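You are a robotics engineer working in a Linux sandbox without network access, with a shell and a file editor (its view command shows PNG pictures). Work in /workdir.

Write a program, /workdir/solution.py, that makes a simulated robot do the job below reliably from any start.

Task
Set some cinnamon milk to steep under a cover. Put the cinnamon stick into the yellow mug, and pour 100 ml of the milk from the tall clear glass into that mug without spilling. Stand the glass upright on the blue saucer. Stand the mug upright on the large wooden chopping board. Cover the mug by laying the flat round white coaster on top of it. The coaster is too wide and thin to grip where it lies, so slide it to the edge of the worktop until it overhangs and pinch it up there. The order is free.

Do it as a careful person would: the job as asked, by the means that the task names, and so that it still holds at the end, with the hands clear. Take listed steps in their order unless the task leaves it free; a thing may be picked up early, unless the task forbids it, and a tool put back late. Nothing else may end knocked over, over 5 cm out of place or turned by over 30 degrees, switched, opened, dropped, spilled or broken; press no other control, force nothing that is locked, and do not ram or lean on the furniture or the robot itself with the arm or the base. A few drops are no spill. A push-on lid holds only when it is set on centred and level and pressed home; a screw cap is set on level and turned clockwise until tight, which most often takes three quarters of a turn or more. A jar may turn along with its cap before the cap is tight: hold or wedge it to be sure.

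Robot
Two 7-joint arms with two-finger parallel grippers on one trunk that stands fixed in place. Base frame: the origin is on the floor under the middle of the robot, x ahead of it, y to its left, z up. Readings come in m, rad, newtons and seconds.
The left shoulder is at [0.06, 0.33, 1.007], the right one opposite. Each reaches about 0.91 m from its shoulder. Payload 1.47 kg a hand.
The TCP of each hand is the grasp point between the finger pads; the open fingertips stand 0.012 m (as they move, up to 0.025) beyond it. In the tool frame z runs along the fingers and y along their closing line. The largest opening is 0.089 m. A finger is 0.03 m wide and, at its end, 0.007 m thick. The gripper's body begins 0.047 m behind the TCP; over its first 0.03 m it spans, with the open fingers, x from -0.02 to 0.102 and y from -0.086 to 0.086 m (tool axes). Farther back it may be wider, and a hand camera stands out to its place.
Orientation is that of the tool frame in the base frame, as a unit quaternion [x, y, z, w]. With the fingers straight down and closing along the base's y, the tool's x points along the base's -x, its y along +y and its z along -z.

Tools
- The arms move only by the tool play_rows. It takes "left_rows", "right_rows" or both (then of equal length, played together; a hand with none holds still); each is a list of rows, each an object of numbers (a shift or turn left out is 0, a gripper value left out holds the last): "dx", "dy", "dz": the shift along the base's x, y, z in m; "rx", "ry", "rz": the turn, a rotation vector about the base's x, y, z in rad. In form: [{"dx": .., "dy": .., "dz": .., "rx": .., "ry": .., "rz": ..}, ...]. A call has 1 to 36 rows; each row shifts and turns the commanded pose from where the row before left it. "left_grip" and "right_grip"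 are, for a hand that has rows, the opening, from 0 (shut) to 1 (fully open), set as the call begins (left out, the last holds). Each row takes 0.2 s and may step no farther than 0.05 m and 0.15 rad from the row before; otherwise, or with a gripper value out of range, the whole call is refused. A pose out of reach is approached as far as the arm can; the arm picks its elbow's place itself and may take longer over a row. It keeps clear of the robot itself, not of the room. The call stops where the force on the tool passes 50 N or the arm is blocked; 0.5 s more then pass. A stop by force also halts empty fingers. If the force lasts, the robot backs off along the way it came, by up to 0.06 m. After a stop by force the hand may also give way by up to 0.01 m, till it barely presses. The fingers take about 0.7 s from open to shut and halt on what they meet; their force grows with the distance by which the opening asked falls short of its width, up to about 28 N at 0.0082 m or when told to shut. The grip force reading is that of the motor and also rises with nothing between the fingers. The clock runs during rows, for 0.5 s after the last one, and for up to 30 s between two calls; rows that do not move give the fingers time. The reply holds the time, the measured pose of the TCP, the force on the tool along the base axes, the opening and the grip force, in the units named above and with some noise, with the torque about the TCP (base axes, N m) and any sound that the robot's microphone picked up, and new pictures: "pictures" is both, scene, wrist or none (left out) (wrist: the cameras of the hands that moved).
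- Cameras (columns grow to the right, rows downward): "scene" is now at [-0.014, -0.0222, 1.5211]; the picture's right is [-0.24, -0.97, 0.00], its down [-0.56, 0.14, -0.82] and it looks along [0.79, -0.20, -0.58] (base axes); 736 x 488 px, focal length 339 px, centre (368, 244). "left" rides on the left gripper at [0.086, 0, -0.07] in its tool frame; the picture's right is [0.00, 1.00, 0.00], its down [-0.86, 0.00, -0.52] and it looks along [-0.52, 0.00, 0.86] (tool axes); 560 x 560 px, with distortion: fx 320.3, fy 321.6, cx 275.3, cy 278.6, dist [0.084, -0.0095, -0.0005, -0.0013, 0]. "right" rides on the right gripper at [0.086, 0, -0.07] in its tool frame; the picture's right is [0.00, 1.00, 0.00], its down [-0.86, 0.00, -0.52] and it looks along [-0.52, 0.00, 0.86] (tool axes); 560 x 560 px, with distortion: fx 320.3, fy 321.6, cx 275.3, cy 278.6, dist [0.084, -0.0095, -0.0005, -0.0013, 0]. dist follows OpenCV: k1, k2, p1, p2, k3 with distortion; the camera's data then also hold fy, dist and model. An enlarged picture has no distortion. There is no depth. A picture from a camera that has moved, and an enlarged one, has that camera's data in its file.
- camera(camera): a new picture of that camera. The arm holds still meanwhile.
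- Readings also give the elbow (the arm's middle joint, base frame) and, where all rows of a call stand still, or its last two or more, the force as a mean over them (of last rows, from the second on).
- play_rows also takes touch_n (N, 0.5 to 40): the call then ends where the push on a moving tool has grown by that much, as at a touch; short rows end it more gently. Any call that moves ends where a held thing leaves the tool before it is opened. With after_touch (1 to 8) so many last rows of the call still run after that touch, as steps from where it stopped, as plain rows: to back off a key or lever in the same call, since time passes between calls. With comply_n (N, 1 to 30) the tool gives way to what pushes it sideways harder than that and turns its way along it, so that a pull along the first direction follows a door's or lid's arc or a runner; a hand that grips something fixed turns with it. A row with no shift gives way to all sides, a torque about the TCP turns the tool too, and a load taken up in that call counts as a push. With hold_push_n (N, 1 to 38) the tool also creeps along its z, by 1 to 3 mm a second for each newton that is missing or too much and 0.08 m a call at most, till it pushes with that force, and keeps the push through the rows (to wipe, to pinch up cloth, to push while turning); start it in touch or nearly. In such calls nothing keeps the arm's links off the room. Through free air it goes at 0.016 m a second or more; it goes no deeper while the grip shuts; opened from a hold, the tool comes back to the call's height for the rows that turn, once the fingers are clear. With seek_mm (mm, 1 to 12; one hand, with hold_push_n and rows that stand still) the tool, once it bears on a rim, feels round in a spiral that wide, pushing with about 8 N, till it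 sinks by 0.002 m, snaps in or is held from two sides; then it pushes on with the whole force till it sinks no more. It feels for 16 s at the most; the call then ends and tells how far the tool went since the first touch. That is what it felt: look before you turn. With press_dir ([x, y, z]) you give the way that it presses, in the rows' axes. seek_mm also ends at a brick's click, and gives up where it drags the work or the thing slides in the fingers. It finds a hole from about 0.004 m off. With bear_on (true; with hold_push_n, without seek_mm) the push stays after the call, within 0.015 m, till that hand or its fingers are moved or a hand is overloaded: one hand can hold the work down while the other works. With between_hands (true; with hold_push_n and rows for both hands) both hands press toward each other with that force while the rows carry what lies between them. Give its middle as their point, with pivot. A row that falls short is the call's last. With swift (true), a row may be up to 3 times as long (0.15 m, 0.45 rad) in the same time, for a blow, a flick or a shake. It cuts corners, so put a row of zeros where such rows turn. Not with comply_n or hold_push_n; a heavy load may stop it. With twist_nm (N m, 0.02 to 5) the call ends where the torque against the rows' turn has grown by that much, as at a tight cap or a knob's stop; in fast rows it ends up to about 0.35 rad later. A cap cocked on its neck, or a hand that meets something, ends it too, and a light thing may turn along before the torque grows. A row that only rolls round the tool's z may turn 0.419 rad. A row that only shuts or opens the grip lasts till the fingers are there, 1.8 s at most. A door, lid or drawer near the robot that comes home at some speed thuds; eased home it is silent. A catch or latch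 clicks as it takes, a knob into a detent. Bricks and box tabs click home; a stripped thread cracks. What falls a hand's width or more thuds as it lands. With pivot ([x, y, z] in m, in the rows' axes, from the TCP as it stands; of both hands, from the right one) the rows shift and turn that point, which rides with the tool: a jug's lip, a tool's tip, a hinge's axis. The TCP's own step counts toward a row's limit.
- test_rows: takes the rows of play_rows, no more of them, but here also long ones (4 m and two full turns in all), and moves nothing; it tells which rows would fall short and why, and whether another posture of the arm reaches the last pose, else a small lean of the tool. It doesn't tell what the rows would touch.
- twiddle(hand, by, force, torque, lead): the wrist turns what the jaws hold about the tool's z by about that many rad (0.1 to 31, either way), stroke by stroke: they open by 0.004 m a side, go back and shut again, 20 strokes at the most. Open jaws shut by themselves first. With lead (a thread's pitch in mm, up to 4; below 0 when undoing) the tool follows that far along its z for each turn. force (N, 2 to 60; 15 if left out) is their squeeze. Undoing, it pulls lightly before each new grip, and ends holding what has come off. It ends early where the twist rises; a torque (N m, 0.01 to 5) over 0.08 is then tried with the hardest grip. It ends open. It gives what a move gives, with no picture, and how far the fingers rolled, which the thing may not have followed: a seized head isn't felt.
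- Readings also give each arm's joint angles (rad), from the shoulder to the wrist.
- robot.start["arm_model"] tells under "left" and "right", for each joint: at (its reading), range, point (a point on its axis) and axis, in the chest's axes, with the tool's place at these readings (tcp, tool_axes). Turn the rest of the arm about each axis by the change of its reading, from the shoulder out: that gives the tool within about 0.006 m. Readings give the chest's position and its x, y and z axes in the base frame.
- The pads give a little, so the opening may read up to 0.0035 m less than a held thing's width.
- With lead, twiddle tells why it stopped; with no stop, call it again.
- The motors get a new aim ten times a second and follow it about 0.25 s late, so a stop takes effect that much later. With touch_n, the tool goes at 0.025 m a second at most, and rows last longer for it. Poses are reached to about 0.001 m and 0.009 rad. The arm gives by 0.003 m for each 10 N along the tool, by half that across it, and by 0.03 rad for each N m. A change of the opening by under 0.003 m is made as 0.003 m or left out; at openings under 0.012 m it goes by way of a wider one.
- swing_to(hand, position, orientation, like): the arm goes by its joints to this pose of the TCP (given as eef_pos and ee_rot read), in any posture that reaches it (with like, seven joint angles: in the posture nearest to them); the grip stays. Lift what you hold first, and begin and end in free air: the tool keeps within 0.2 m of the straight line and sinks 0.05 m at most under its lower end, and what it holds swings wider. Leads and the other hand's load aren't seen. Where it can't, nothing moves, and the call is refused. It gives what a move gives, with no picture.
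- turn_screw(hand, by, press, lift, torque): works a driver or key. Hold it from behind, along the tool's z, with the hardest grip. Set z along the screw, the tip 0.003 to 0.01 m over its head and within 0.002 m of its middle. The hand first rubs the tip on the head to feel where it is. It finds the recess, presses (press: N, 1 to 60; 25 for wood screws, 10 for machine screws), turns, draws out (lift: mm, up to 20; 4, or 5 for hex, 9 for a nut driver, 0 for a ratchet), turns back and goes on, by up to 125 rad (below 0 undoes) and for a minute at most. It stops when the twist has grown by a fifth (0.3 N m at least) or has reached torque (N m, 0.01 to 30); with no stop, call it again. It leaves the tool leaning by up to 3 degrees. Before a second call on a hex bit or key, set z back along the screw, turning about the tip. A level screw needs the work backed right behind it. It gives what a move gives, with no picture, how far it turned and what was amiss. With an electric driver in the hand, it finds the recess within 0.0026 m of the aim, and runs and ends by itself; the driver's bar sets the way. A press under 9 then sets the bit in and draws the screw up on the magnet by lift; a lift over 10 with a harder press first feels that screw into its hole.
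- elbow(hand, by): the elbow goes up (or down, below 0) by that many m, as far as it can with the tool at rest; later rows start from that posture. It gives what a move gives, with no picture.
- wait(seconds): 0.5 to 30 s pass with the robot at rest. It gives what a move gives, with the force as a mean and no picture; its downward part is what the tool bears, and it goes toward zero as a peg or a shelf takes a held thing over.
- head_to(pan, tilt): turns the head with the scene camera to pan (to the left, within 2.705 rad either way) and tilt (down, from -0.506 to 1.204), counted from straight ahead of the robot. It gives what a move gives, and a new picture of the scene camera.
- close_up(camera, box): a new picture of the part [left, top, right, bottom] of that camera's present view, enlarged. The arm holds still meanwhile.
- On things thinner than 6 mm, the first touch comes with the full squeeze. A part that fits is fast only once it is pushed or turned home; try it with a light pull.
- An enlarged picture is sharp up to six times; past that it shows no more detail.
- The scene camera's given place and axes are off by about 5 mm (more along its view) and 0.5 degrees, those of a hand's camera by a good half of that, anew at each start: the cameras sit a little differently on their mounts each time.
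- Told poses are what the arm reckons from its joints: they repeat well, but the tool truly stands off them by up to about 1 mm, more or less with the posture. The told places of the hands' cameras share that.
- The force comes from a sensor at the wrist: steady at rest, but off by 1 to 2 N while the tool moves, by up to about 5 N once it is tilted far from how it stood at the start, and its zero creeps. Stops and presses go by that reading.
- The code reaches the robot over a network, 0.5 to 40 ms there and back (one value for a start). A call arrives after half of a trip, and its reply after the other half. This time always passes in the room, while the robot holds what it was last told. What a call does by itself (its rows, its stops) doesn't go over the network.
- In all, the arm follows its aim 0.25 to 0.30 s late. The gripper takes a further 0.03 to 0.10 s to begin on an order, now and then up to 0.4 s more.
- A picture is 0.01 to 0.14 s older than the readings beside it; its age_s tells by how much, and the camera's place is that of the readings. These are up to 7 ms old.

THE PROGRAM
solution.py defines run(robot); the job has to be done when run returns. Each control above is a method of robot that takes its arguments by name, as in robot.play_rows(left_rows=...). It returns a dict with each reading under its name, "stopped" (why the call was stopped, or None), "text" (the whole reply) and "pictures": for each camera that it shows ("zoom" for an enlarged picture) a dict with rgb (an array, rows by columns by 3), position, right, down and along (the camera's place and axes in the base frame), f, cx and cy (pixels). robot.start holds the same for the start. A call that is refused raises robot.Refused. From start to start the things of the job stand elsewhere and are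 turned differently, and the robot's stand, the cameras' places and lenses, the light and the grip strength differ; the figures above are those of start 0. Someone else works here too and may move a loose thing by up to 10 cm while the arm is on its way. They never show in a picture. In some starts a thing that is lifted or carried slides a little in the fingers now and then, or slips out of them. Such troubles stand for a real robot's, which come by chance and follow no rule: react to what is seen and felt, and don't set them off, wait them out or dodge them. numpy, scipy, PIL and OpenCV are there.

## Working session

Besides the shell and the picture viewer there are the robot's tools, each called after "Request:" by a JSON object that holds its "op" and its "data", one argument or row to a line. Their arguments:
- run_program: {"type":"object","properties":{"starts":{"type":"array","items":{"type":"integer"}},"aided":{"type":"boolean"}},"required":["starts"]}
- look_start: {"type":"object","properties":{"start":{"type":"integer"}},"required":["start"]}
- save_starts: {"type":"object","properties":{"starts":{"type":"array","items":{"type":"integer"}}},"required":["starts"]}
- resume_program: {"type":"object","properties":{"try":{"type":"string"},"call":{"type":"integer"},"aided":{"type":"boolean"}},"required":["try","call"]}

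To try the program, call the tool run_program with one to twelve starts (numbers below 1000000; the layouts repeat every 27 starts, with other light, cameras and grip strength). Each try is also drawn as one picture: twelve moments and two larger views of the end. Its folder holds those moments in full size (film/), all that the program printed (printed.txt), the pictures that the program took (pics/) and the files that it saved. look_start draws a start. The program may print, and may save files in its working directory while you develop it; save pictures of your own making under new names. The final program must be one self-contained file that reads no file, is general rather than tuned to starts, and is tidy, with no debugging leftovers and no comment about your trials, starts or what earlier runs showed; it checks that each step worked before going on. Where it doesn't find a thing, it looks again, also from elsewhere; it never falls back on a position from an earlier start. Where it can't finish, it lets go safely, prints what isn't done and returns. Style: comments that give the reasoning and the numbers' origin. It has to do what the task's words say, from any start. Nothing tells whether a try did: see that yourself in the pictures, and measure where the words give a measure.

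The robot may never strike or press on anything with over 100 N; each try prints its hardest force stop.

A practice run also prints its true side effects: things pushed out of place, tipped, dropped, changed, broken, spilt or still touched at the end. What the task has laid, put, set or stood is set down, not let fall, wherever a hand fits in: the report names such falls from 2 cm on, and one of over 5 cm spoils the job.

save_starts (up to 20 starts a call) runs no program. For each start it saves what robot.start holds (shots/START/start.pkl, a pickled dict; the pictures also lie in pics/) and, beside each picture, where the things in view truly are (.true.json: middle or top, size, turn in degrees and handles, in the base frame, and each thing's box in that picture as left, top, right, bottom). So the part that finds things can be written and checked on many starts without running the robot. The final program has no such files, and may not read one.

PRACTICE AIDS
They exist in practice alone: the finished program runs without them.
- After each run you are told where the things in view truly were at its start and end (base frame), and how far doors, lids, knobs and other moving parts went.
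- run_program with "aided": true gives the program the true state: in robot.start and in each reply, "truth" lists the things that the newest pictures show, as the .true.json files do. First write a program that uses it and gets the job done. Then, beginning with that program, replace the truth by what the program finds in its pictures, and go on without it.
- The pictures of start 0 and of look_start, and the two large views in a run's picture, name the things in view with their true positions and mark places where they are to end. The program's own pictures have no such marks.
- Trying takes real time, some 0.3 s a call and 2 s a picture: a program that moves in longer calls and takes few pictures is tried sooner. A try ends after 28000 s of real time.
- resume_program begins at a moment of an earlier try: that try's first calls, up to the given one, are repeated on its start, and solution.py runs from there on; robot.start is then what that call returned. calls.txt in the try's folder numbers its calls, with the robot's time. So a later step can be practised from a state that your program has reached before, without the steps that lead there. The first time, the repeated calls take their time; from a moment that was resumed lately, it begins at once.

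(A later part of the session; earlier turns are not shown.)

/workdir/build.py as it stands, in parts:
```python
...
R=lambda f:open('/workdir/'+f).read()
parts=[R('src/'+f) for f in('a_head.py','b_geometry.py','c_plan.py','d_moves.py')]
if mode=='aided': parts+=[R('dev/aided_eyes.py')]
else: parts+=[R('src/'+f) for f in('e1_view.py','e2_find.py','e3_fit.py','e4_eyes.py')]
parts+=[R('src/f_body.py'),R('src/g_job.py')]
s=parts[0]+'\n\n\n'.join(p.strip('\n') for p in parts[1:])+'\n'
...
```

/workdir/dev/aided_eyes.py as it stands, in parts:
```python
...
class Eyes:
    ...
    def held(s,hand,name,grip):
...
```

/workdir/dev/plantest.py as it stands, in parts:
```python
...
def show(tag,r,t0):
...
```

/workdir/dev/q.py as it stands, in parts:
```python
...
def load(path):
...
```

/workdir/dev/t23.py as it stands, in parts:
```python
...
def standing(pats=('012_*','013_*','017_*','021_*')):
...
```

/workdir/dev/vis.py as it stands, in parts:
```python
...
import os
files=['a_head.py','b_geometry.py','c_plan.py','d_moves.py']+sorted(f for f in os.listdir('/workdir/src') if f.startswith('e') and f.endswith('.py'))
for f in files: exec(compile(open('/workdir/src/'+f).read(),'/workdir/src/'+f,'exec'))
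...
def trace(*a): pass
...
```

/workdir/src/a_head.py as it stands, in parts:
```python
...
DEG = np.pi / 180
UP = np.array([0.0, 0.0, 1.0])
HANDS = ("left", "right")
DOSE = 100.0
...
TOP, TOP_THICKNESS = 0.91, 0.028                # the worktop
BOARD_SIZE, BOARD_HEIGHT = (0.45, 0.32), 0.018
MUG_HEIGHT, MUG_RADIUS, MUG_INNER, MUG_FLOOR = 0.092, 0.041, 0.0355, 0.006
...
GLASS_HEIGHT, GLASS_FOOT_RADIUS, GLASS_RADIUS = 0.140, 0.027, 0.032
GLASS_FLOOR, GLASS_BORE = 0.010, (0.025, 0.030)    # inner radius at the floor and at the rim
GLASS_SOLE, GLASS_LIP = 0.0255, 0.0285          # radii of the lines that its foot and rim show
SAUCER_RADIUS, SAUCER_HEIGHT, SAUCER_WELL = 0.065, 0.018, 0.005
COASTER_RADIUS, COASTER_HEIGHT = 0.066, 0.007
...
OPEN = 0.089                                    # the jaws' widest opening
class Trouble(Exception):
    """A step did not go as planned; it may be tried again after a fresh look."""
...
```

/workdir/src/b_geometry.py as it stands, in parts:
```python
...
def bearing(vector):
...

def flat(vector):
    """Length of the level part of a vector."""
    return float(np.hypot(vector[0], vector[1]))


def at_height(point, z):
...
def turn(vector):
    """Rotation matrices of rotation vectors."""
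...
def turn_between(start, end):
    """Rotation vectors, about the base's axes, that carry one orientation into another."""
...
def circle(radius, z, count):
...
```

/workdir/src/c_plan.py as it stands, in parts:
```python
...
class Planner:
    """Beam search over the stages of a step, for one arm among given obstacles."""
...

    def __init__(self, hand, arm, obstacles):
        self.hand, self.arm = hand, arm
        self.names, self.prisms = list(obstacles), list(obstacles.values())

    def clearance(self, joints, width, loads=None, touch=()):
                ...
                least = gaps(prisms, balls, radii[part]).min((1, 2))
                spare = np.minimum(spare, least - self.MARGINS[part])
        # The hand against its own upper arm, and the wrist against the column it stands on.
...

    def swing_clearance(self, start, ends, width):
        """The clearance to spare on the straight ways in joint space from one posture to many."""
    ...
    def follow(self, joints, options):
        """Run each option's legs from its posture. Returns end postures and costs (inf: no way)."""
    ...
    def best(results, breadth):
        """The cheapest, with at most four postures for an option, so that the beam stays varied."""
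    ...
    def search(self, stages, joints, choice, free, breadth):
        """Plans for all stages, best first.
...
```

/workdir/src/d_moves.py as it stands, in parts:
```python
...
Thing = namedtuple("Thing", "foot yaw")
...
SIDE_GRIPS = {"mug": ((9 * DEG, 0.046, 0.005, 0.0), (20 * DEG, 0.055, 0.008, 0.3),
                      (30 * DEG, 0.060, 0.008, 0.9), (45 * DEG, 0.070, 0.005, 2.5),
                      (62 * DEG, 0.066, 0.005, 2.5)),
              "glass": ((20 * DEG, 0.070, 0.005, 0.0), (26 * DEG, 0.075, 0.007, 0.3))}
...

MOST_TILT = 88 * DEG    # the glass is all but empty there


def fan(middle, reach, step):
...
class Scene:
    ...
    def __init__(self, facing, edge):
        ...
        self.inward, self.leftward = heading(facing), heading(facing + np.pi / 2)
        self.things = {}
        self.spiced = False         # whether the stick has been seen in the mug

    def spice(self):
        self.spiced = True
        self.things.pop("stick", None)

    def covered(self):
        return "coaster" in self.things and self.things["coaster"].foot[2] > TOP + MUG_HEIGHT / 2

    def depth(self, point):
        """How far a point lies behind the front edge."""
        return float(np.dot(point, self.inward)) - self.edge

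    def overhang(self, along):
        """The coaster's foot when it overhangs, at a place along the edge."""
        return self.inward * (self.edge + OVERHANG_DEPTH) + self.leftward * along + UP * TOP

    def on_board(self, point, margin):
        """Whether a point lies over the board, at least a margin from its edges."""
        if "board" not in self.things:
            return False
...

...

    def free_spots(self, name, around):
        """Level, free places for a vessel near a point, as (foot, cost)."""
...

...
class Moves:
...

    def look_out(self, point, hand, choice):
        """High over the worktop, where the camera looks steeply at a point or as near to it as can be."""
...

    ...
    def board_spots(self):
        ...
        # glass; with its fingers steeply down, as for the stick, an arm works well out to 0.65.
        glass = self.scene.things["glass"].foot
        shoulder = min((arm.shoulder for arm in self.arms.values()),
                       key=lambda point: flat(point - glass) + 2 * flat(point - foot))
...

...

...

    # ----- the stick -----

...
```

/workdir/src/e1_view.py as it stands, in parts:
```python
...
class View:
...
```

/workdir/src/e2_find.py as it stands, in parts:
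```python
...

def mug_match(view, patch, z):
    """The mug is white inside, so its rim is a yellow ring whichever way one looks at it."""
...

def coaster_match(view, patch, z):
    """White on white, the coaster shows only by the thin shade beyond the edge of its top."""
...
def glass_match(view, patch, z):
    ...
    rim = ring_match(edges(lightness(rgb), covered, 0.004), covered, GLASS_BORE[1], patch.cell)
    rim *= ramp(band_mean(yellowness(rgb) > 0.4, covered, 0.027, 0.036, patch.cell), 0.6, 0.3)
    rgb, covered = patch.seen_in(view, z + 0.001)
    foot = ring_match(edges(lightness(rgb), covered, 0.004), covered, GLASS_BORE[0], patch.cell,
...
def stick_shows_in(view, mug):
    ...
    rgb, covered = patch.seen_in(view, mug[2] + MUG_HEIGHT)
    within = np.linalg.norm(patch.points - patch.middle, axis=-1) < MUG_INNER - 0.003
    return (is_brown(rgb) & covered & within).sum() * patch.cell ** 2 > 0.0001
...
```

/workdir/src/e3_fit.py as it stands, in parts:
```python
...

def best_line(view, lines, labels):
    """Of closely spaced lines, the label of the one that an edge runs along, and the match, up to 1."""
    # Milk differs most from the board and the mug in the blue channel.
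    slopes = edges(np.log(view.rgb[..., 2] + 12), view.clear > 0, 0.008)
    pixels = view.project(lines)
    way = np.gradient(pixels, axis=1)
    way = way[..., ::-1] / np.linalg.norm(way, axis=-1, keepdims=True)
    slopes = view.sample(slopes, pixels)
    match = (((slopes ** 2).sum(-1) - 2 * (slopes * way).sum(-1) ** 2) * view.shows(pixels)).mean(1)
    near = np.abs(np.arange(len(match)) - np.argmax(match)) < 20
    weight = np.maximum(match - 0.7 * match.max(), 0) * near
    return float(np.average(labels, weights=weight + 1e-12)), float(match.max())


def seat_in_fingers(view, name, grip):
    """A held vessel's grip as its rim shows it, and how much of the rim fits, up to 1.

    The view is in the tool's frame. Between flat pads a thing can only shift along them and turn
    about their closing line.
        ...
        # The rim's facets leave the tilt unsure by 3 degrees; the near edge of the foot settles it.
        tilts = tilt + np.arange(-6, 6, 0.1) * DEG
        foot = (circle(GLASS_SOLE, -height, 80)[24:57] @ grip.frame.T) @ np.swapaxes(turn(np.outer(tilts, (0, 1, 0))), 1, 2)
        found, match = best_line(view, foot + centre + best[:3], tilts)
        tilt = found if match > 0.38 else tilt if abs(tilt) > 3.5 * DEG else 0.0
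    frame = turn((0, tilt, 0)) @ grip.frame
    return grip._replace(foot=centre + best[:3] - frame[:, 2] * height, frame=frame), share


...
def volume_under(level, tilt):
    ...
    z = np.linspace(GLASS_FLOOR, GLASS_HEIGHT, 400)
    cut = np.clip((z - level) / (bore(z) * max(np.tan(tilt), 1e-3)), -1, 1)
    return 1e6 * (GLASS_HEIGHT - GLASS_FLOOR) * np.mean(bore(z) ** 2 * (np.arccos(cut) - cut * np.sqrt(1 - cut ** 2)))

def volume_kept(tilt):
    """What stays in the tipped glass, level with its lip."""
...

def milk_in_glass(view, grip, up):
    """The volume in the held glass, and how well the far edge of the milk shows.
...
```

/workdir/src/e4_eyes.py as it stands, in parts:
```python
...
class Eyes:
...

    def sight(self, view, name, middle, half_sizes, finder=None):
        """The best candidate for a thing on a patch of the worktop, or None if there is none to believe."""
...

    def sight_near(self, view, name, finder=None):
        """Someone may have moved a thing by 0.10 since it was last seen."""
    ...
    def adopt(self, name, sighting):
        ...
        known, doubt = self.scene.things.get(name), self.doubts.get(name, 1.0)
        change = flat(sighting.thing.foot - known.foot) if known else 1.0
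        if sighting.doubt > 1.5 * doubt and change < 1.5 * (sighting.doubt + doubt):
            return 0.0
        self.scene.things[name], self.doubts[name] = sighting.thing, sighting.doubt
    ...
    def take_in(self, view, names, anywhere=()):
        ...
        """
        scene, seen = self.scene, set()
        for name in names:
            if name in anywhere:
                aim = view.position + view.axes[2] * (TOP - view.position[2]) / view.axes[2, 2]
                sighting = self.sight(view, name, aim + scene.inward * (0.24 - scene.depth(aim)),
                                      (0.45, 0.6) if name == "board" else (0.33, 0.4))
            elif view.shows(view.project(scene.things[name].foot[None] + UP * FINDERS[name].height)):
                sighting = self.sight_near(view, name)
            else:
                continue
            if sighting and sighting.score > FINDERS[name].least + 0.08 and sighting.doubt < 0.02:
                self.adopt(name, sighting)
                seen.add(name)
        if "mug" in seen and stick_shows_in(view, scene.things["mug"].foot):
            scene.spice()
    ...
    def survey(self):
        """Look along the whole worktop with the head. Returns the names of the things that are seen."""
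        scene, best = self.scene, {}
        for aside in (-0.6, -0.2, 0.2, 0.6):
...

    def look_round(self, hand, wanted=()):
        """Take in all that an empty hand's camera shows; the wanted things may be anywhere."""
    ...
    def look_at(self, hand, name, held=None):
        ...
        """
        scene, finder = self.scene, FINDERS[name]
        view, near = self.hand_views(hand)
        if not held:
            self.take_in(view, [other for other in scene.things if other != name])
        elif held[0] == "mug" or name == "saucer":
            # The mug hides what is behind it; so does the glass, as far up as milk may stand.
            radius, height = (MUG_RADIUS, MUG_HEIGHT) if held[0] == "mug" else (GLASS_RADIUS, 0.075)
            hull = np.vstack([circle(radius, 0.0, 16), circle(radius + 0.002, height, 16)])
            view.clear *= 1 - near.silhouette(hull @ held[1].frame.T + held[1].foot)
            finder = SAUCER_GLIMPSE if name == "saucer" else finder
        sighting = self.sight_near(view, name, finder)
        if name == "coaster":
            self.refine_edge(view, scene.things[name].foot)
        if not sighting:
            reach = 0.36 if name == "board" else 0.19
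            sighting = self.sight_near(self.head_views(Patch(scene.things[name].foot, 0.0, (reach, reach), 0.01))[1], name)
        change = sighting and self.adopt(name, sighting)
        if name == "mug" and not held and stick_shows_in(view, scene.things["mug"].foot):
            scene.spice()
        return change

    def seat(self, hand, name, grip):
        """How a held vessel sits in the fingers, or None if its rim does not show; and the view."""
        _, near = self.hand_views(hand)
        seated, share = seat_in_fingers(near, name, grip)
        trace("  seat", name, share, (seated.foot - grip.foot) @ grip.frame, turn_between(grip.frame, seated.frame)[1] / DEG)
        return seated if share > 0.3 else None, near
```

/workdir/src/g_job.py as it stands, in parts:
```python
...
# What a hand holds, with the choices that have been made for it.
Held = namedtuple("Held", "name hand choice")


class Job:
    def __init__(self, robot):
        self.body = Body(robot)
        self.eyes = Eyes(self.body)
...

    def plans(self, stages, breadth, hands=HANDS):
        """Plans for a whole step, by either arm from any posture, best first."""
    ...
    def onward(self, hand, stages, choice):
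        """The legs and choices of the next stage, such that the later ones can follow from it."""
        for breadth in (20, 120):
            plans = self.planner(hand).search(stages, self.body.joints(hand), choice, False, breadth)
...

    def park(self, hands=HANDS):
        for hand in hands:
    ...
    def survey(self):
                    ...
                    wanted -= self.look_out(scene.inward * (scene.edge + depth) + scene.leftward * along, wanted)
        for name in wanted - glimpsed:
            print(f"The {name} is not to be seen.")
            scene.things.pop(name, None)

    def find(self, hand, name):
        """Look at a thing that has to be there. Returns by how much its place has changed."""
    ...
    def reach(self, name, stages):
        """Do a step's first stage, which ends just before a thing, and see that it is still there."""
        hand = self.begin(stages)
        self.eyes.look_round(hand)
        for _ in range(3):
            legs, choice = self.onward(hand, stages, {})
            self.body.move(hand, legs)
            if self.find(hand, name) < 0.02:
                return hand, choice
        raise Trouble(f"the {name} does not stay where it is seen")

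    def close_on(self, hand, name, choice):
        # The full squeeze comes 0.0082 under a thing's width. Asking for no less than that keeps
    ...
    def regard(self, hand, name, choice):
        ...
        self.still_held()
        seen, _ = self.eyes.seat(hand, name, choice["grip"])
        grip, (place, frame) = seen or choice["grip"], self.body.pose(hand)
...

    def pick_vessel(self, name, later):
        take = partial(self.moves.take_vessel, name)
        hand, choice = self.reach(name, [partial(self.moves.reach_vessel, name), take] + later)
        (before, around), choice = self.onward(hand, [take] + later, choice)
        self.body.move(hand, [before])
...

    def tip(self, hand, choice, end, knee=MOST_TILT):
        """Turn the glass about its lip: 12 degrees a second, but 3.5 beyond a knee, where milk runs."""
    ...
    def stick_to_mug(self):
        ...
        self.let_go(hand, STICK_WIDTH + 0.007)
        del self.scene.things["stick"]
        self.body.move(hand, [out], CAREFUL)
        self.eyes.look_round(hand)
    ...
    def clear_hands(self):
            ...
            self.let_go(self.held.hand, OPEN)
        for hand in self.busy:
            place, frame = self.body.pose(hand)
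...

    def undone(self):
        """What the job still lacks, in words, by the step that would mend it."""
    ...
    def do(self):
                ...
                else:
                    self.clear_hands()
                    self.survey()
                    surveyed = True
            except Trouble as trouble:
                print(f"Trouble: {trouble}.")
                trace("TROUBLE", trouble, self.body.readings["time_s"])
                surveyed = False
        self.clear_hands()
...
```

View /workdir/v/a.png

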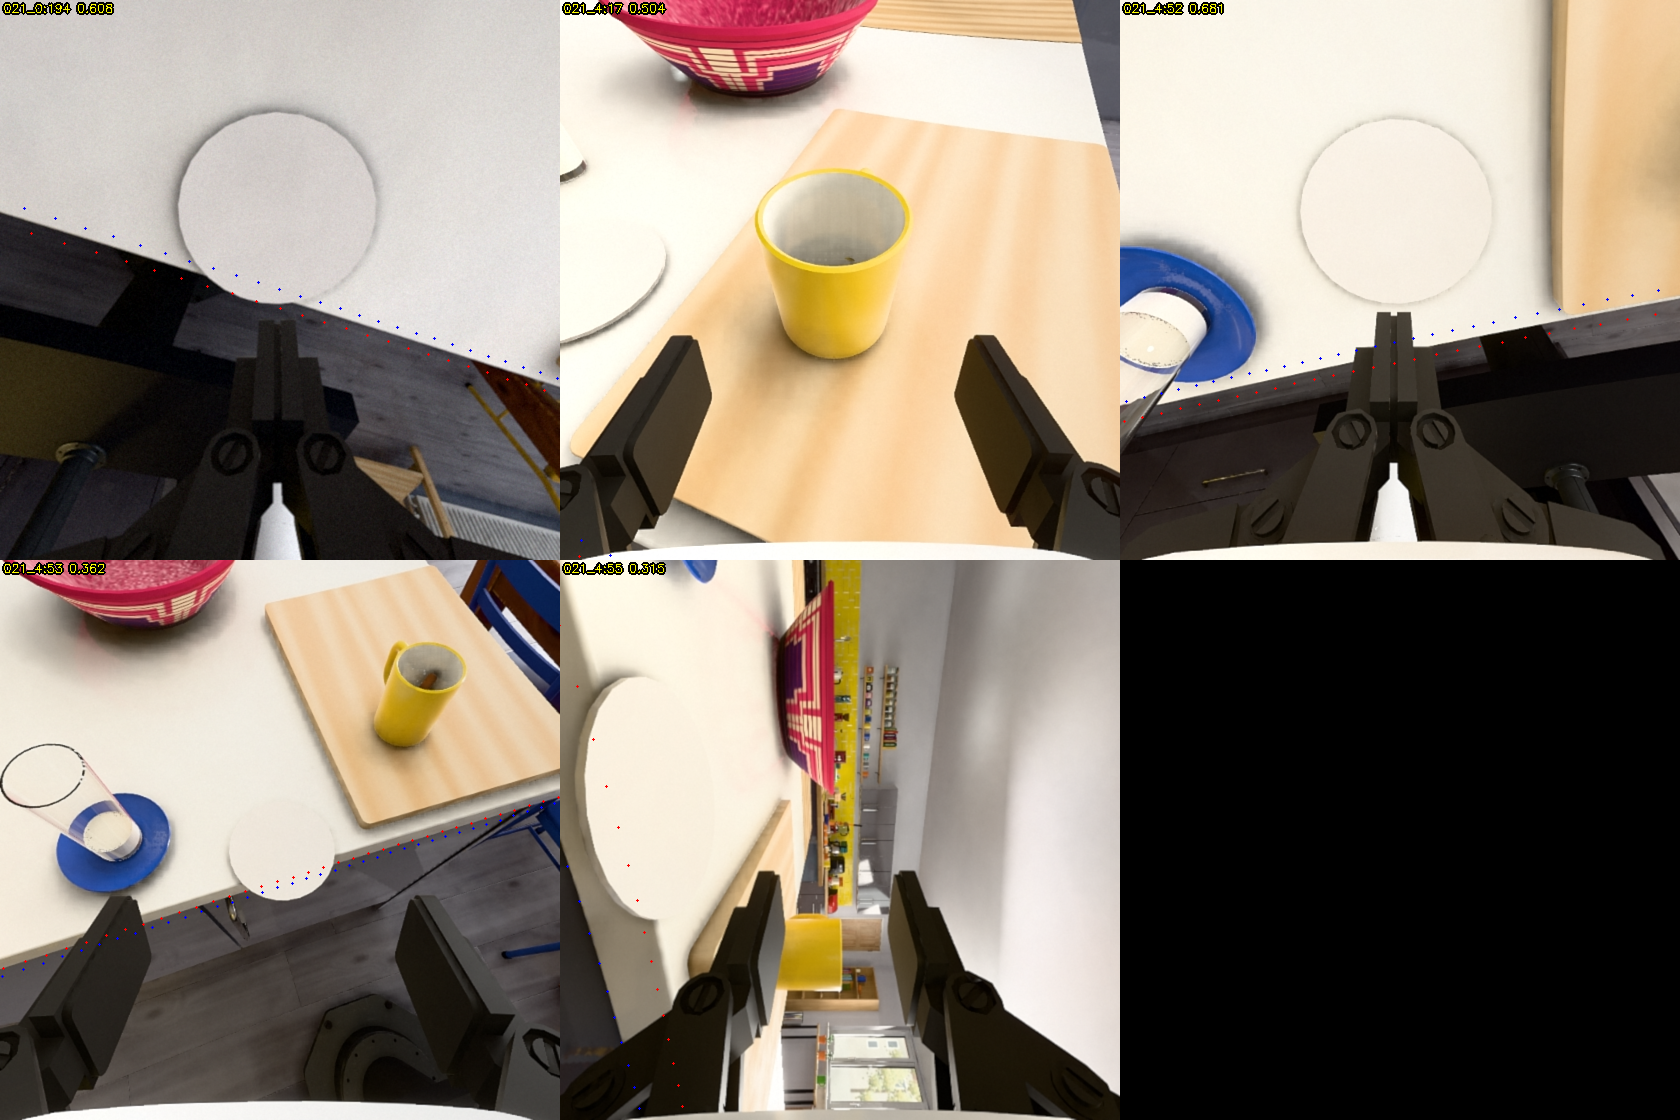

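```bash
cd /workdir; cp -r src dev/src_021; python - <<'EOF'
import re
def sub(f,a,b,n=1):
    s=open('src/'+f).read(); assert s.count(a)>=1,(f,a); assert n==0 or s.count(a)==n,(f,a,s.count(a)); open('src/'+f,'w').write(s.replace(a,b))
def between(f,a,b,new):
    s=open('src/'+f).read(); i=s.index(a); j=s.index(b,i) if b else len(s); open('src/'+f,'w').write(s[:i]+new+s[j:])

# ---- scene
between('d_moves.py','        self.things = {}\n','    def depth(self','''        self.things = {}
        self.missing = set()        # things that were searched for in vain; they stay as obstacles
        self.spiced = False         # whether the stick is in the mug
        self.filled = None          # the milk that the glass held at first
        self.milk = None            # and what it holds now

    def knows(self, *names):
        return all(name in self.things and name not in self.missing for name in names)

    def spice(self):
        self.spiced = True
        self.things.pop("stick", None)

    def poured(self):
        """A pour is true to about 3 ml, so twice that counts as the dose; an empty glass gives no more."""
        return self.filled is not None and self.milk < max(self.filled - DOSE + 6, 10)

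    def covered(self):
        return "coaster" in self.things and self.things["coaster"].foot[2] > TOP + MUG_HEIGHT / 2

''')
between('d_moves.py','    def on_board(self','    def free_spots','''    def on_board(self, points, margin):
        """Whether points lie over the board, at least a margin from its edges."""
        if "board" not in self.things:
            return np.zeros(points.shape[:-1], bool)
        foot, yaw = self.things["board"]
        offsets = np.abs((points - foot) @ turn(UP * yaw))[..., :2]
        return np.all(offsets < np.array(BOARD_SIZE) / 2 - margin, axis=-1)

    def ground(self, name, points):
        """The heights at which a thing rests if its middle is over these points."""
        heights = TOP + BOARD_HEIGHT * (self.on_board(points, 0.0) & (name != "board"))
        for upper, lower, reach, rise in (("coaster", "mug", MUG_RADIUS, MUG_HEIGHT),
                                          ("glass", "saucer", 0.03, SAUCER_WELL)):
            if name == upper and lower in self.things:
                foot = self.things[lower].foot
                heights = np.where(flat(points - foot) < reach, foot[2] + rise, heights)
        return heights

''')
sub('b_geometry.py','''def flat(vector):
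    """Length of the level part of a vector."""
    return float(np.hypot(vector[0], vector[1]))''','''def flat(vectors):
    """Length of the level part of a vector, or of many."""
    return np.hypot(vectors[..., 0], vectors[..., 1])''')
sub('d_moves.py','''    def look_out(self, point, hand, choice):''','''    def afresh(self, failed, stage, hand, choice):
        """A stage's options; those within 20 degrees of an orientation that has failed are less liked."""
        def repeats(frame):
            return sum(np.linalg.norm(turn_between(other, frame)) < 20 * DEG for other in failed)

        return [option._replace(cost=option.cost + 0.4 * repeats(option.legs[-1].frame))
                for option in stage(hand, choice)]

    def look_out(self, point, hand, choice):''')

# ---- finders
between('e2_find.py','def mug_match','def coaster_match','''def yellow_ring(rgb, covered, radius, cell):
    """For each cell, how much more yellow it is just outside a radius than within."""
    return (band_mean(yellowness(rgb), covered, radius, radius + 0.004, cell)
            - band_mean(yellowness(rgb), covered, 0, radius - 0.005, cell))


def mug_match(view, patch, z):
    """The mug is white inside, so its rim is a yellow ring whichever way one looks at it."""
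    rgb, covered = patch.seen_in(view, z + MUG_HEIGHT)
    inner = ring_match(edges(yellowness(rgb), covered, 0.03), covered, MUG_INNER, patch.cell, rising=True)
    return inner * ramp(yellow_ring(rgb, covered, MUG_INNER, patch.cell), 0.04, 0.16)


''')
sub('e2_find.py','''    rim *= ramp(band_mean(yellowness(rgb) > 0.4, covered, 0.027, 0.036, patch.cell), 0.6, 0.3)
''','''    rim *= ramp(yellow_ring(rgb, covered, GLASS_BORE[1], patch.cell), 0.35, 0.15)
''')
sub('e2_find.py','''    within = np.linalg.norm(patch.points - patch.middle, axis=-1) < MUG_INNER - 0.003''','''    within = flat(patch.points - mug) < MUG_INNER - 0.003''')

# ---- fits
between('e3_fit.py','def best_line','def seat_in_fingers','''def best_line(view, lines, labels):
    """Of closely spaced lines, the label of the one that an edge runs along, and the match, up to 1.

    Each line is made of several arcs, so their shape is (lines, arcs, points, 3).
    """
    # Milk differs most from the worktop, the board and the mug in the blue channel.
    slopes = edges(np.log(view.rgb[..., 2] + 12), view.clear > 0, 0.005)
    pixels = view.project(lines)
    way = np.gradient(pixels, axis=-2)
    way = way[..., ::-1] / np.linalg.norm(way, axis=-1, keepdims=True)
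    slopes = view.sample(slopes, pixels)
    match = (((slopes ** 2).sum(-1) - 2 * (slopes * way).sum(-1) ** 2) * view.shows(pixels)).mean((1, 2))
    near = np.abs(np.arange(len(match)) - np.argmax(match)) < 20
    weight = np.maximum(match - 0.7 * match.max(), 0) * near
    return float(np.average(labels, weights=weight + 1e-12)), float(match.max())


''')
between('e3_fit.py','        tilts = tilt + np.arange(-6, 6','    frame = turn((0, tilt, 0)) @ grip.frame','''        tilts = tilt + np.arange(-6, 6, 0.1) * DEG
        sole = circle(GLASS_SOLE, -height, 80)[24:57] @ grip.frame.T
        soles = sole @ np.swapaxes(turn(np.outer(tilts, (0, 1, 0))), 1, 2) + centre + best[:3]
        found, match = best_line(view, soles[:, None], tilts)
        tilt, unsure = (found, 1.5 * DEG) if match > 0.45 else (tilt, 3.5 * DEG)
        tilt *= abs(tilt) > unsure
''')
between('e3_fit.py','def milk_in_glass',None,'''def milk_in_glass(view, foot):
    """The volume in a standing glass, and how well its rim and the milk's edge show, up to 1."""
    # The rim gives the glass's place as this very picture has it, whatever the camera's error.
    rim = circle(GLASS_BORE[1] - 0.0005, GLASS_HEIGHT, 80)
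    foot, share = snap(view, -view.rgb.mean(-1), lambda trial: trial + rim, foot, 20)
    # The surface's far and near thirds; its sides run along the wall's outline at any level.
    angles = bearing(foot - view.position) + np.array([[0.0], [np.pi]]) + np.linspace(-60, 60, 50) * DEG
    arcs = np.stack([np.cos(angles), np.sin(angles), 0 * angles], -1)
    levels = np.arange(GLASS_FLOOR, GLASS_HEIGHT - 0.015, 0.0002)
    z = levels[:, None, None, None]
    level, match = best_line(view, foot + (bore(z) + MENISCUS) * arcs + z * UP, levels)
    return volume_under(level, 0.0), min(share, match)
''')
sub('a_head.py','SAUCER_RADIUS, SAUCER_HEIGHT','MENISCUS = 0.0007                               # how far into its wall the milk seems to reach\nSAUCER_RADIUS, SAUCER_HEIGHT')

# ---- eyes
between('e4_eyes.py','    def sight(self','    def sight_near','''    def handicap(self, view, name, patch, z):
        """What is taken off a thing's score in each cell of a patch, if it is to rest at a height."""
        scene = self.scene
        # Nothing rests with its middle before the edge, or could be reached 0.52 behind it.
        ruled_out = np.abs(patch.points @ scene.inward - scene.edge - 0.255) > 0.265
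        ruled_out |= scene.ground(name, patch.points) != z
        # The mouth of the mug or the glass passes for a wider ring that lies further down.
        for other in ("mug", "glass"):
            if name in ("coaster", "glass") and name != other and scene.knows(other) and z < TOP + 0.05:
                ray = scene.things[other].foot + UP * FINDERS[other].height - view.position
                ghost = view.position + ray * (z + FINDERS[name].height - view.position[2]) / ray[2]
                ruled_out |= flat(patch.points - ghost) < 0.02
        if name not in scene.things:
            return 1.0 * ruled_out
        return ruled_out + 0.08 * ramp(flat(patch.points - scene.things[name].foot), 0, 0.1)

    def sight(self, view, name, middle, half_sizes, finder=None):
        """The best candidate for a thing on a patch of the worktop, or None if there is none to believe."""
        scene, finder = self.scene, finder or FINDERS[name]
        patch, known = Patch(middle, scene.facing, half_sizes, finder.cell), scene.things.get(name)
        (place, yaw, score), z = max(
            ((finder.find(view, patch, z, self.handicap(view, name, patch, z), known and known.yaw), z)
             for z in np.unique(scene.ground(name, patch.points))), key=lambda found: found[0][2])
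        way = at_height(place, z + finder.height) - view.position
        distance = np.linalg.norm(way)
        doubt = (view.error[0] + view.error[1] * distance) * distance / max(-way[2], 1e-3)
        trace("  sight", name, score, doubt, place, z)
        if score < finder.least:
            return None
        unmoved = known and flat(place - known.foot) < finder.slack
        return Sighting(known if unmoved else Thing(at_height(place, z), yaw), score, doubt)

''')
sub('e4_eyes.py','''        change = flat(sighting.thing.foot - known.foot) if known else 1.0
''','''        change = flat(sighting.thing.foot - known.foot) if known else 1.0
        self.scene.missing.discard(name)
''')
between('e4_eyes.py','        scene, best = self.scene, {}','    def look_round','''        scene, seen = self.scene, set()
        middles = [scene.inward * (scene.edge + 0.22) + scene.leftward * aside
                   for aside in (-0.6, -0.2, 0.2, 0.6)]
        views = [self.head_views(Patch(middle, scene.facing, (0.28, 0.29), 0.01)) for middle in middles]
        for name in FINDERS:
            sightings = [self.sight(whole, name, middle, (0.3, 0.55)) if name == "board"
                         else self.sight(enlarged, name, middle, (0.3, 0.3))
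                         for middle, (whole, enlarged) in zip(middles, views)]
            if any(sightings) and not (name == "stick" and scene.spiced):
                self.adopt(name, max(filter(None, sightings), key=lambda sighting: sighting.score))
                seen.add(name)
        return seen

''')
between('e4_eyes.py','        scene, finder = self.scene, FINDERS[name]\n        view, near','    def seat(','''        scene, finder = self.scene, FINDERS[name]
        view, near = self.hand_views(hand)
        if held and held[0] in SIDE_GRIPS:
            # The mug hides what is behind it; so does the glass, as far up as the milk stands.
            radius, height = ((MUG_RADIUS, MUG_HEIGHT) if held[0] == "mug"
                              else (GLASS_RADIUS, level_of(scene.milk) + 0.003))
            hull = np.vstack([circle(radius, 0.0, 16), circle(radius, height, 16)])
            view.clear *= 1 - near.silhouette(hull @ held[1].frame.T + held[1].foot)
            finder = SAUCER_GLIMPSE if name == "saucer" else finder
        sighting = self.sight_near(view, name, finder)
        if not sighting:
            foot, reach = scene.things[name].foot, 0.36 if name == "board" else 0.19
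            sighting = self.sight_near(self.head_views(Patch(foot, 0.0, (reach, reach), 0.01))[1], name)
        change = sighting and self.adopt(name, sighting)
        if name == "coaster":
            self.refine_edge(view, scene.things[name].foot)
        if not held:
            self.take_in(view, [other for other in FINDERS if other != name and other in scene.things])
            if name == "mug" and stick_shows_in(view, scene.things["mug"].foot):
                scene.spice()
        return change

    def gauge(self, hand):
        """Measure the milk in the glass that stands before a hand. Returns whether it showed."""
        scene = self.scene
        volume, match = milk_in_glass(self.hand_views(hand)[0], scene.things["glass"].foot)
        trace("gauge", volume, match)
        if match > 0.35:
            scene.filled, scene.milk = scene.filled or volume, volume
        return match > 0.35

''')
between('e4_eyes.py','    def seat(',None,'''    def seat(self, hand, name, grip):
        """How a held vessel sits in the fingers, or None if its rim does not show."""
        seated, share = seat_in_fingers(self.hand_views(hand)[1], name, grip)
        trace("  seat", name, share, (seated.foot - grip.foot) @ grip.frame, turn_between(grip.frame, seated.frame)[1] / DEG)
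        return seated if share > 0.3 else None
''')
sub('e3_fit.py','''def volume_kept(tilt):''','''def level_of(volume):
    levels = np.linspace(GLASS_FLOOR, GLASS_HEIGHT, 27)
    return float(np.interp(volume, [volume_under(level, 0.0) for level in levels], levels))


def volume_kept(tilt):''')
EOF
cd dev; export OMP_NUM_THREADS=1; cat > t27.py <<'EOF'
from vis import *
from t23 import standing
import vis
for id_,v,m,px in standing():
    o=[]
    for men in (0.0,0.0007,0.0012):
        vis.MENISCUS=men; o.append('%.1f (%.2f)'%milk_in_glass(v,m))
    vis.MENISCUS=0.0007
    o+=['%.1f'%milk_in_glass(v,m+d)[0] for d in ((0.004,0,0),(-0.004,0.003,0),(0,-0.004,0.003))]
    print('%-10s'%id_,'  '.join(o))
EOF
python t27.py
```

```text
017_0:12   156.4 (0.65)  156.4 (0.60)  3.2 (0.51)  156.4  156.4  156.4
017_0:27   91.3 (0.57)  91.3 (0.46)  2.6 (0.43)  91.3  91.3  91.3
017_1:12   166.6 (0.64)  167.4 (0.59)  169.0 (0.41)  167.4  167.4  167.4
017_1:27   82.0 (0.62)  83.4 (0.60)  86.3 (0.57)  83.4  83.4  83.4
017_23:24  144.7 (0.79)  144.7 (0.72)  143.9 (0.48)  144.7  144.7  144.7
017_23:39  79.8 (0.72)  81.2 (0.73)  82.0 (0.56)  81.2  81.2  81.2
017_3:12   141.6 (0.78)  141.6 (0.78)  141.6 (0.69)  141.6  141.6  141.6
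017_3:20   139.2 (0.73)  140.8 (0.74)  142.3 (0.61)  140.8  140.8  140.8
017_3:24   141.6 (0.77)  141.6 (0.77)  141.6 (0.67)  141.6  141.6  141.6
017_3:39   80.1 (0.65)  82.7 (0.71)  84.1 (0.65)  82.7  82.7  82.7
017_5:12   185.1 (0.61)  186.8 (0.58)  190.0 (0.47)  186.8  186.8  186.8
017_5:27   85.5 (0.59)  85.3 (0.59)  87.0 (0.44)  85.5  85.5  85.0
017_6:22   146.2 (0.67)  147.0 (0.61)  146.2 (0.47)  147.0  147.0  147.0
017_6:37   88.4 (0.62)  89.2 (0.71)  89.9 (0.62)  89.2  89.2  89.2
017_9:12   155.6 (0.79)  156.4 (0.79)  157.2 (0.61)  156.4  156.4  156.4
017_9:27   94.2 (0.78)  95.0 (0.77)  92.8 (0.49)  95.0  95.0  95.0
021_0:21   156.4 (0.64)  156.4 (0.60)  3.2 (0.54)  156.4  156.4  156.4
021_0:67   154.8 (0.63)  156.4 (0.64)  1.3 (0.49)  156.4  156.4  156.4
021_0:86   154.8 (0.64)  157.2 (0.60)  1.6 (0.52)  157.2  157.2  157.2
021_0:97   154.0 (0.62)  156.7 (0.57)  157.9 (0.50)  157.1  156.9  151.7
021_0:109  155.3 (0.64)  157.2 (0.67)  157.9 (0.59)  157.2  157.2  157.2
021_0:128  154.8 (0.61)  157.2 (0.60)  158.7 (0.48)  157.2  157.2  157.2
021_0:147  154.8 (0.60)  157.2 (0.59)  1.9 (0.52)  157.2  157.2  157.2
021_0:161  64.2 (0.63)  65.6 (0.55)  65.6 (0.43)  65.6  65.6  65.6
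021_0:173  64.2 (0.63)  66.2 (0.60)  67.0 (0.47)  65.8  66.2  66.0
021_0:192  61.4 (0.65)  61.4 (0.62)  2.6 (0.43)  61.4  61.4  61.4
021_4:19   149.3 (0.72)  149.3 (0.72)  3.6 (0.47)  149.3  149.3  149.3
021_4:36   42.8 (0.78)  42.8 (0.61)  46.9 (0.46)  42.8  42.8  42.8
```

```bash
cd /workdir; cat > dev/ed.py <<'EOF'
def sub(f,a,b,n=1):
    s=open('/workdir/src/'+f).read(); assert s.count(a)>=1,(f,a); assert n==0 or s.count(a)==n,(f,a,s.count(a)); open('/workdir/src/'+f,'w').write(s.replace(a,b))
def between(f,a,b,new):
    s=open('/workdir/src/'+f).read(); i=s.index(a); j=s.index(b,i) if b else len(s); open('/workdir/src/'+f,'w').write(s[:i]+new+s[j:])
EOF
cd dev; python - <<'EOF'
from ed import *
sub('a_head.py','MENISCUS = 0.0007                               # how far into its wall the milk seems to reach\n','')
sub('e3_fit.py','(bore(z) + MENISCUS) * arcs','bore(z) * arcs')
sub('e3_fit.py','''    match = (((slopes ** 2).sum(-1) - 2 * (slopes * way).sum(-1) ** 2) * view.shows(pixels)).mean((1, 2))
''','''    match = (((slopes ** 2).sum(-1) - 2 * (slopes * way).sum(-1) ** 2) * view.shows(pixels)).mean(2)
    match = np.maximum(match, 0).prod(1) ** (1 / lines.shape[1])
''')
sub('e3_fit.py','Each line is made of several arcs, so their shape is (lines, arcs, points, 3).','A line is made of arcs that all have to match; the array\'s shape is (lines, arcs, points, 3).')
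sub('e3_fit.py','max(np.tan(tilt), 1e-3)','max(np.tan(tilt), 0.02)')
EOF
export OMP_NUM_THREADS=1; cat > t27.py <<'EOF'
from vis import *
from t23 import standing
import vis
bl=vis.best_line
def spy(view,lines,labels):
    r=bl(view,lines,labels); k=np.abs(labels-r[0])>0.004
    spy.second=bl(view,lines[k],labels[k]); return r
vis.best_line=spy
for id_,v,m,px in standing():
    o=['%.1f (%.2f)'%milk_in_glass(v,m),'second %.3f %.2f'%spy.second]
    o+=['%.1f'%milk_in_glass(v,m+d)[0] for d in ((0.004,0,0),(-0.004,0.003,0),(0,-0.004,0.003))]
    print('%-10s'%id_,'  '.join(o))
EOF
python t27.py
```

```text
017_0:12   156.4 (0.65)  second 0.010 0.35  156.4  156.4  156.3
017_0:27   91.0 (0.56)  second 0.097 0.12  90.9  90.9  91.0
017_1:12   166.9 (0.64)  second 0.092 0.33  166.9  166.9  166.8
017_1:27   81.7 (0.62)  second 0.054 0.32  81.7  81.7  81.7
017_23:24  144.6 (0.79)  second 0.092 0.12  144.6  144.6  144.6
017_23:39  79.4 (0.72)  second 0.098 0.22  79.3  79.3  79.4
017_3:12   141.4 (0.78)  second 0.095 0.14  141.5  141.5  141.5
017_3:20   139.1 (0.72)  second 0.070 0.28  139.1  139.1  139.1
017_3:24   141.4 (0.77)  second 0.095 0.14  141.4  141.4  141.4
017_3:39   80.0 (0.64)  second 0.113 0.26  80.0  79.9  80.0
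017_5:12   185.4 (0.61)  second 0.099 0.11  185.3  185.3  185.3
017_5:27   85.4 (0.59)  second 0.047 0.19  85.4  85.4  85.3
017_6:22   146.3 (0.66)  second 0.010 0.33  146.2  146.3  146.3
017_6:37   88.5 (0.62)  second 0.055 0.17  88.5  88.4  88.6
017_9:12   155.7 (0.79)  second 0.010 0.24  155.7  155.8  155.8
017_9:27   94.4 (0.78)  second 0.046 0.25  94.5  94.5  94.4
021_0:21   156.4 (0.64)  second 0.010 0.38  156.4  156.4  156.4
021_0:67   154.7 (0.62)  second 0.010 0.26  154.7  154.8  154.6
021_0:86   154.7 (0.64)  second 0.010 0.26  154.7  154.7  154.7
021_0:97   154.4 (0.62)  second 0.010 0.19  154.4  154.4  150.4
021_0:109  155.2 (0.64)  second 0.010 0.25  155.1  155.2  155.2
021_0:128  155.0 (0.61)  second 0.010 0.27  155.0  155.0  155.0
021_0:147  155.2 (0.60)  second 0.010 0.29  155.1  155.1  155.2
021_0:161  64.1 (0.62)  second 0.099 0.24  63.9  64.0  63.9
021_0:173  64.4 (0.63)  second 0.098 0.22  64.3  64.4  64.4
021_0:192  61.7 (0.65)  second 0.047 0.44  61.7  61.7  61.7
021_4:19   149.3 (0.72)  second 0.094 0.15  149.2  149.2  149.2
021_4:36   42.5 (0.78)  second 0.027 0.25  42.6  42.6  42.6
```

```bash
cd /workdir/dev; python - <<'EOF'
from ed import *
sub('e4_eyes.py','''        if match > 0.35:
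            scene.filled, scene.milk = scene.filled or volume, volume
        return match > 0.35
''','''        # The milk's edge matches by 0.55 or more, other lines in the glass by 0.45 at most.
        if match > 0.48:
            scene.filled, scene.milk = scene.filled or volume, volume
        return match > 0.48
''')
sub('c_plan.py','''    def __init__(self, hand, arm, obstacles):
        self.hand, self.arm = hand, arm
''','''    def __init__(self, hand, arm, obstacles, leeway=0.0):
        self.hand, self.arm, self.leeway = hand, arm, leeway      # leeway is taken off the margins
''')
sub('c_plan.py','least - self.MARGINS[part])','least - self.MARGINS[part] + self.leeway)')
between('g_job.py','        self.filled = None','    def plans(self','''        self.tried = []             # the orientations in which the present step has been begun
        self.stick_let_go = False   # whether the stick has been let go inside the mug

    # ----- getting about -----

    def planner(self, hand, leeway=0.0, **further):
        arms, other = self.body.arms, HANDS[1 - HANDS.index(hand)]
        resting = robot_obstacles(arms, hand, parked(arms[other], other, self.scene))
        return Planner(hand, arms[hand], {**self.scene.obstacles(), **resting, **further}, leeway)

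''')
between('g_job.py','        for breadth in (20, 120):','    def park(self','''        # A fresh look may put a thing a few millimetres nearer to the hand than it was planned for.
        for breadth, leeway in ((20, 0.0), (120, 0.0), (120, 0.005)):
            plans = self.planner(hand, leeway).search(stages, self.body.joints(hand), choice, False, breadth)
            if plans:
                return plans[0].stages[0]
        raise Trouble(f"the {hand} arm has no clear way on from where it is")

    def way_to(self, hand, joints):
        """Postures through which an arm can swing clear to the given one, or None."""
        start, rest = self.body.joints(hand), parked(self.body.arms[hand], hand, self.scene)
        # Besides the straight way: with the shoulder raised halfway, folded, and by the parked posture.
        vias = [(start + joints) / 2 - (0, lift, 0, 0, 0, 0, 0) for lift in (0.3, 0.6, 0.9)]
        vias += [np.r_[(start[0] + joints[0]) / 2, rest[1:]], rest]
        # Things may be moved unseen, so a way higher than the tallest of them comes first.
        for planner in (self.planner(hand, unseen=self.scene.slab(0.0, 2.0, TOP + GLASS_HEIGHT)),
                        self.planner(hand)):
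            for way in [[joints]] + [[via, joints] for via in vias]:
                if all(planner.swing_clearance(a, b[None], OPEN)[0] > 0.015
                       for a, b in zip([start] + way, way)):
                    return way
        return None

''')
between('g_job.py','        for name in wanted - glimpsed:\n            print','    def find(self','''        scene.missing = wanted - glimpsed - ({"mug"} if scene.covered() else set())
        # A stick that was let go in the mug and lies nowhere else is hidden by the mug's wall.
        if "stick" in scene.missing and self.stick_let_go:
            scene.spice()

''')
between('g_job.py','        hand = self.begin(stages)\n        self.eyes.look_round(hand)','    def close_on','''        stages = [partial(self.moves.afresh, list(self.tried), stages[0])] + stages[1:]
        hand = self.begin(stages)
        self.tried.append(self.body.pose(hand)[1])
        self.eyes.look_round(hand)
        for _ in range(3):
            legs, choice = self.onward(hand, stages, {})
            self.body.move(hand, legs)
            if self.find(hand, name) < 0.02:
                return hand, choice
        raise Trouble(f"the {name} does not stay where it is seen")

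''')
sub('g_job.py','seen, _ = self.eyes.seat(','seen = self.eyes.seat(')
between('g_job.py','    def pick_vessel','        (before, around), choice','''    def gauge(self, hand):
        """Measure the milk in the glass before the hand, from higher up if need be."""
        for _ in range(3):
            if self.eyes.gauge(hand):
                return True
            self.body.move(hand, [self.body.shifted(hand, UP * 0.02)])
        return False

    def pick_vessel(self, name, later):
        take = partial(self.moves.take_vessel, name)
        hand, choice = self.reach(name, [partial(self.moves.reach_vessel, name), take] + later)
        if name == "glass" and not self.gauge(hand) and self.scene.milk is None:
            raise Trouble("the milk's surface does not show")
''')
sub('g_job.py','''        self.find(hand, name)
        self.body.move(hand, legs[1:])
''','''        self.find(hand, name)
        if name == "glass":
            self.gauge(hand)
        self.body.move(hand, legs[1:])
''')
between('g_job.py','    def tip(self','    # ----- the stick','''    def tilt(self, hand, choice):
        return np.arccos(min(1.0, (self.body.pose(hand)[1] @ choice["grip"].frame)[2, 2]))

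    def tip(self, hand, choice, end, knee=MOST_TILT):
        """Turn the glass about its lip: 12 degrees a second, but 3.5 beyond a knee, where milk runs."""
        start = self.tilt(hand, choice)
        tilts = np.r_[np.arange(0.0, knee, 2.5 * DEG), np.arange(knee, MOST_TILT, 0.7 * DEG)]
        tilts = tilts[(tilts > min(start, end)) & (tilts < max(start, end))]
        # Going back is done twice as fast, which cuts the stream off cleanly.
        tilts = np.r_[tilts if end > start else tilts[::-2], end]
        self.body.move(hand, [self.moves.tipped(choice, tilt) for tilt in tilts], CAREFUL, eased=False)

    def pour(self, hand, choice):
        """Tip the glass until what is to stay in it stands level with its lip."""
        scene = self.scene
        keep = max(scene.filled - DOSE, 0.0)
        knee = tilt_that_keeps(scene.milk) - 8 * DEG
        end = min(tilt_that_keeps(keep) + HEAD_OF_MILK, MOST_TILT)
        try:
            # Before any milk runs: the glass must not have slid under the turning load.
            self.tip(hand, choice, knee, knee)
            choice = self.secure(hand, "glass", choice, upright=False)
            # A degree is 6 ml and the arm misses by up to half a degree; a short last move makes that up.
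            self.tip(hand, choice, end - 1.5 * DEG, knee)
            trace("tilt", (end - 1.5 * DEG) / DEG, self.tilt(hand, choice) / DEG)
            self.tip(hand, choice, end, knee)
            self.body.call("wait", seconds=4.0)
            trace("tilt", end / DEG, self.tilt(hand, choice) / DEG, "keep", keep, "slant", choice["slant"] / DEG)
            self.still_held()
            scene.milk = keep
        finally:
            self.tip(hand, choice, 0.0, knee)

    def pour_milk(self):
        """Pour and stand the glass on the saucer. Its gauging there tells whether more has to follow."""
        later = [self.moves.bring_glass, self.moves.tip_glass]
        later += self.put_stages("glass", self.moves.saucer_spots())
        hand, choice = self.pick_vessel("glass", later)
        if not self.scene.poured():
            for _ in range(3):
                choice, _ = self.convey(hand, "glass", later, choice, self.secure)
                if not self.moved(hand, "mug"):
                    break
            else:
                raise Trouble("the mug does not stay where it is seen")
            self.pour(hand, choice)
            choice = self.secure(hand, "glass", choice)
        self.deliver(hand, "glass", self.moves.saucer_spots, "saucer", choice)

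''')
sub('d_moves.py','MOST_TILT = 88 * DEG    # the glass is all but empty there\n','''MOST_TILT = 88 * DEG    # the glass is all but empty there
HEAD_OF_MILK = 0.4 * DEG    # milk stops running when it stands this much over the lip, as gauged
''')
sub('g_job.py','''        del self.scene.things["stick"]
''','''        self.stick_let_go = True
        del self.scene.things["stick"]
''')
sub('g_job.py',', upright=False)',')')
between('g_job.py','    def undone(self)',None,'''    def lacks(self):
        """The parts of the job that do not hold, as far as is known."""
        scene, things = self.scene, self.scene.things

        def on(upper, lower, reach):
            return scene.knows(upper, lower) and flat(things[upper].foot - things[lower].foot) < reach

        # The saucer's well and the coaster's brim leave the glass and the mug 0.015 and 0.025 of play.
        holds = {"mug": scene.knows("mug", "board") and scene.on_board(things["mug"].foot, MUG_RADIUS + 0.03),
                 "milk": scene.poured(), "glass": on("glass", "saucer", 0.014), "stick": scene.spiced,
                 "coaster": on("coaster", "mug", 0.015)}
        return {part for part in holds if not holds[part]}

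    def next_steps(self):
        """The steps that may come next, best first; a later one may clear the way for an earlier."""
        scene, lacks = self.scene, self.lacks()
        is_open = scene.knows("mug") and not scene.covered()
        overhangs = scene.knows("coaster") and self.overhangs()
        steps = ((self.mug_to_board, "mug" in lacks and is_open and scene.knows("board")),
                 (self.pour_milk, "milk" in lacks and is_open and scene.knows("glass", "saucer")),
                 (self.glass_to_saucer, "glass" in lacks and scene.knows("glass", "saucer")),
                 (self.stick_to_mug, "stick" in lacks and is_open and scene.knows("stick")),
                 (self.cover_mug, lacks == {"coaster"} and overhangs),
                 (self.slide_coaster, is_open and scene.knows("coaster")
                  and (lacks == {"coaster"} or not overhangs)))
        return [step for step, due in steps if due]

    def advance(self):
        """Do the first step for which there is a way. Returns whether there was one."""
        for step in self.next_steps():
            try:
                trace("STEP", step.__name__, self.body.readings["time_s"])
                step()
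                self.tried.clear()
                return True
            except NoWay:
                trace("NOWAY")
                continue
        return False

    def work(self):
        """One round: look at everything, then go on from step to step. Returns whether any was done."""
        self.clear_hands()
        self.survey()
        return sum(1 for _ in takewhile(lambda _: self.advance(), range(8))) > 0

    def do(self):
        """Work in rounds until a fresh look leaves nothing to do; a trouble only ends its round."""
        for _ in range(16):
            try:
                if not self.work():
                    break
            except Trouble as trouble:
                print(f"Trouble: {trouble}.")
                trace("TROUBLE", trouble, self.body.readings["time_s"])
        try:
            self.clear_hands()
            self.park()
        except Trouble as trouble:
            print(f"Trouble: {trouble}.")
        if self.lacks():
            print("Not done: " + "; ".join(UNDONE[part] for part in UNDONE if part in self.lacks()) + ".")
        else:
            print(f"Done: {self.scene.filled - self.scene.milk:.0f} ml of milk steep under the coaster.")


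def run(robot):
    try:
        job = Job(robot)
    except Trouble as trouble:
        print(f"Nothing is done: {trouble}.")
    else:
        job.do()
''')
sub('g_job.py','''        self.clear_hands()
        self.survey()
        return sum(1 for _ in takewhile(lambda _: self.advance(), range(8))) > 0
''','''        self.clear_hands()
        self.survey()
        steps = 0
        while steps < 8 and self.advance():
            steps += 1
        return steps > 0
''')
sub('g_job.py','''Held = namedtuple("Held", "name hand choice")
''','''Held = namedtuple("Held", "name hand choice")

UNDONE = {"mug": "the mug is not on the board", "milk": "the milk is not poured",
          "glass": "the glass is not on the saucer", "stick": "the stick is not in the mug",
          "coaster": "the mug is not covered"}
''')
between('g_job.py','        for _ in range(3):\n            try:\n                if self.held:\n                    self.put_down()','        for hand in self.busy:','''        for attempt in range(4):
            try:
                if self.held and attempt:
                    self.body.move(self.held.hand, [self.body.shifted(self.held.hand, UP * 0.03)], CAREFUL)
                if self.held:
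                    self.put_down()
            except Trouble as trouble:
                print(f"Trouble: {trouble}.")
        if self.held:
            self.body.feel(self.held.hand, [self.body.shifted(self.held.hand, -UP * 0.3)], 3.0, 0.003)
            self.let_go(self.held.hand, OPEN)
''')
sub('d_moves.py','''        glass = self.scene.things["glass"].foot
''','''        glass = self.scene.things.get("glass", self.scene.things["mug"]).foot
''')
EOF
grep -n "regard\|secure" ../src/g_job.py
```

```text
165:    def regard(self, hand, name, choice):
175:    def secure(self, hand, name, choice):
176:        """As regard, but a vessel that has slid far is not taken any further."""
177:        choice = self.regard(hand, name, choice)
202:        choice = self.regard(hand, name, choice)
205:        return hand, self.secure(hand, name, choice)
247:            choice, aim = self.convey(hand, name, self.put_stages(name, spots()), choice, self.secure)
284:            choice = self.secure(hand, "glass", choice)
303:                choice, _ = self.convey(hand, "glass", later, choice, self.secure)
309:            choice = self.secure(hand, "glass", choice)
428:            choice = self.regard(hand, name, choice)
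430:            choice, spot = self.convey(hand, name, stages, choice, self.regard)
```

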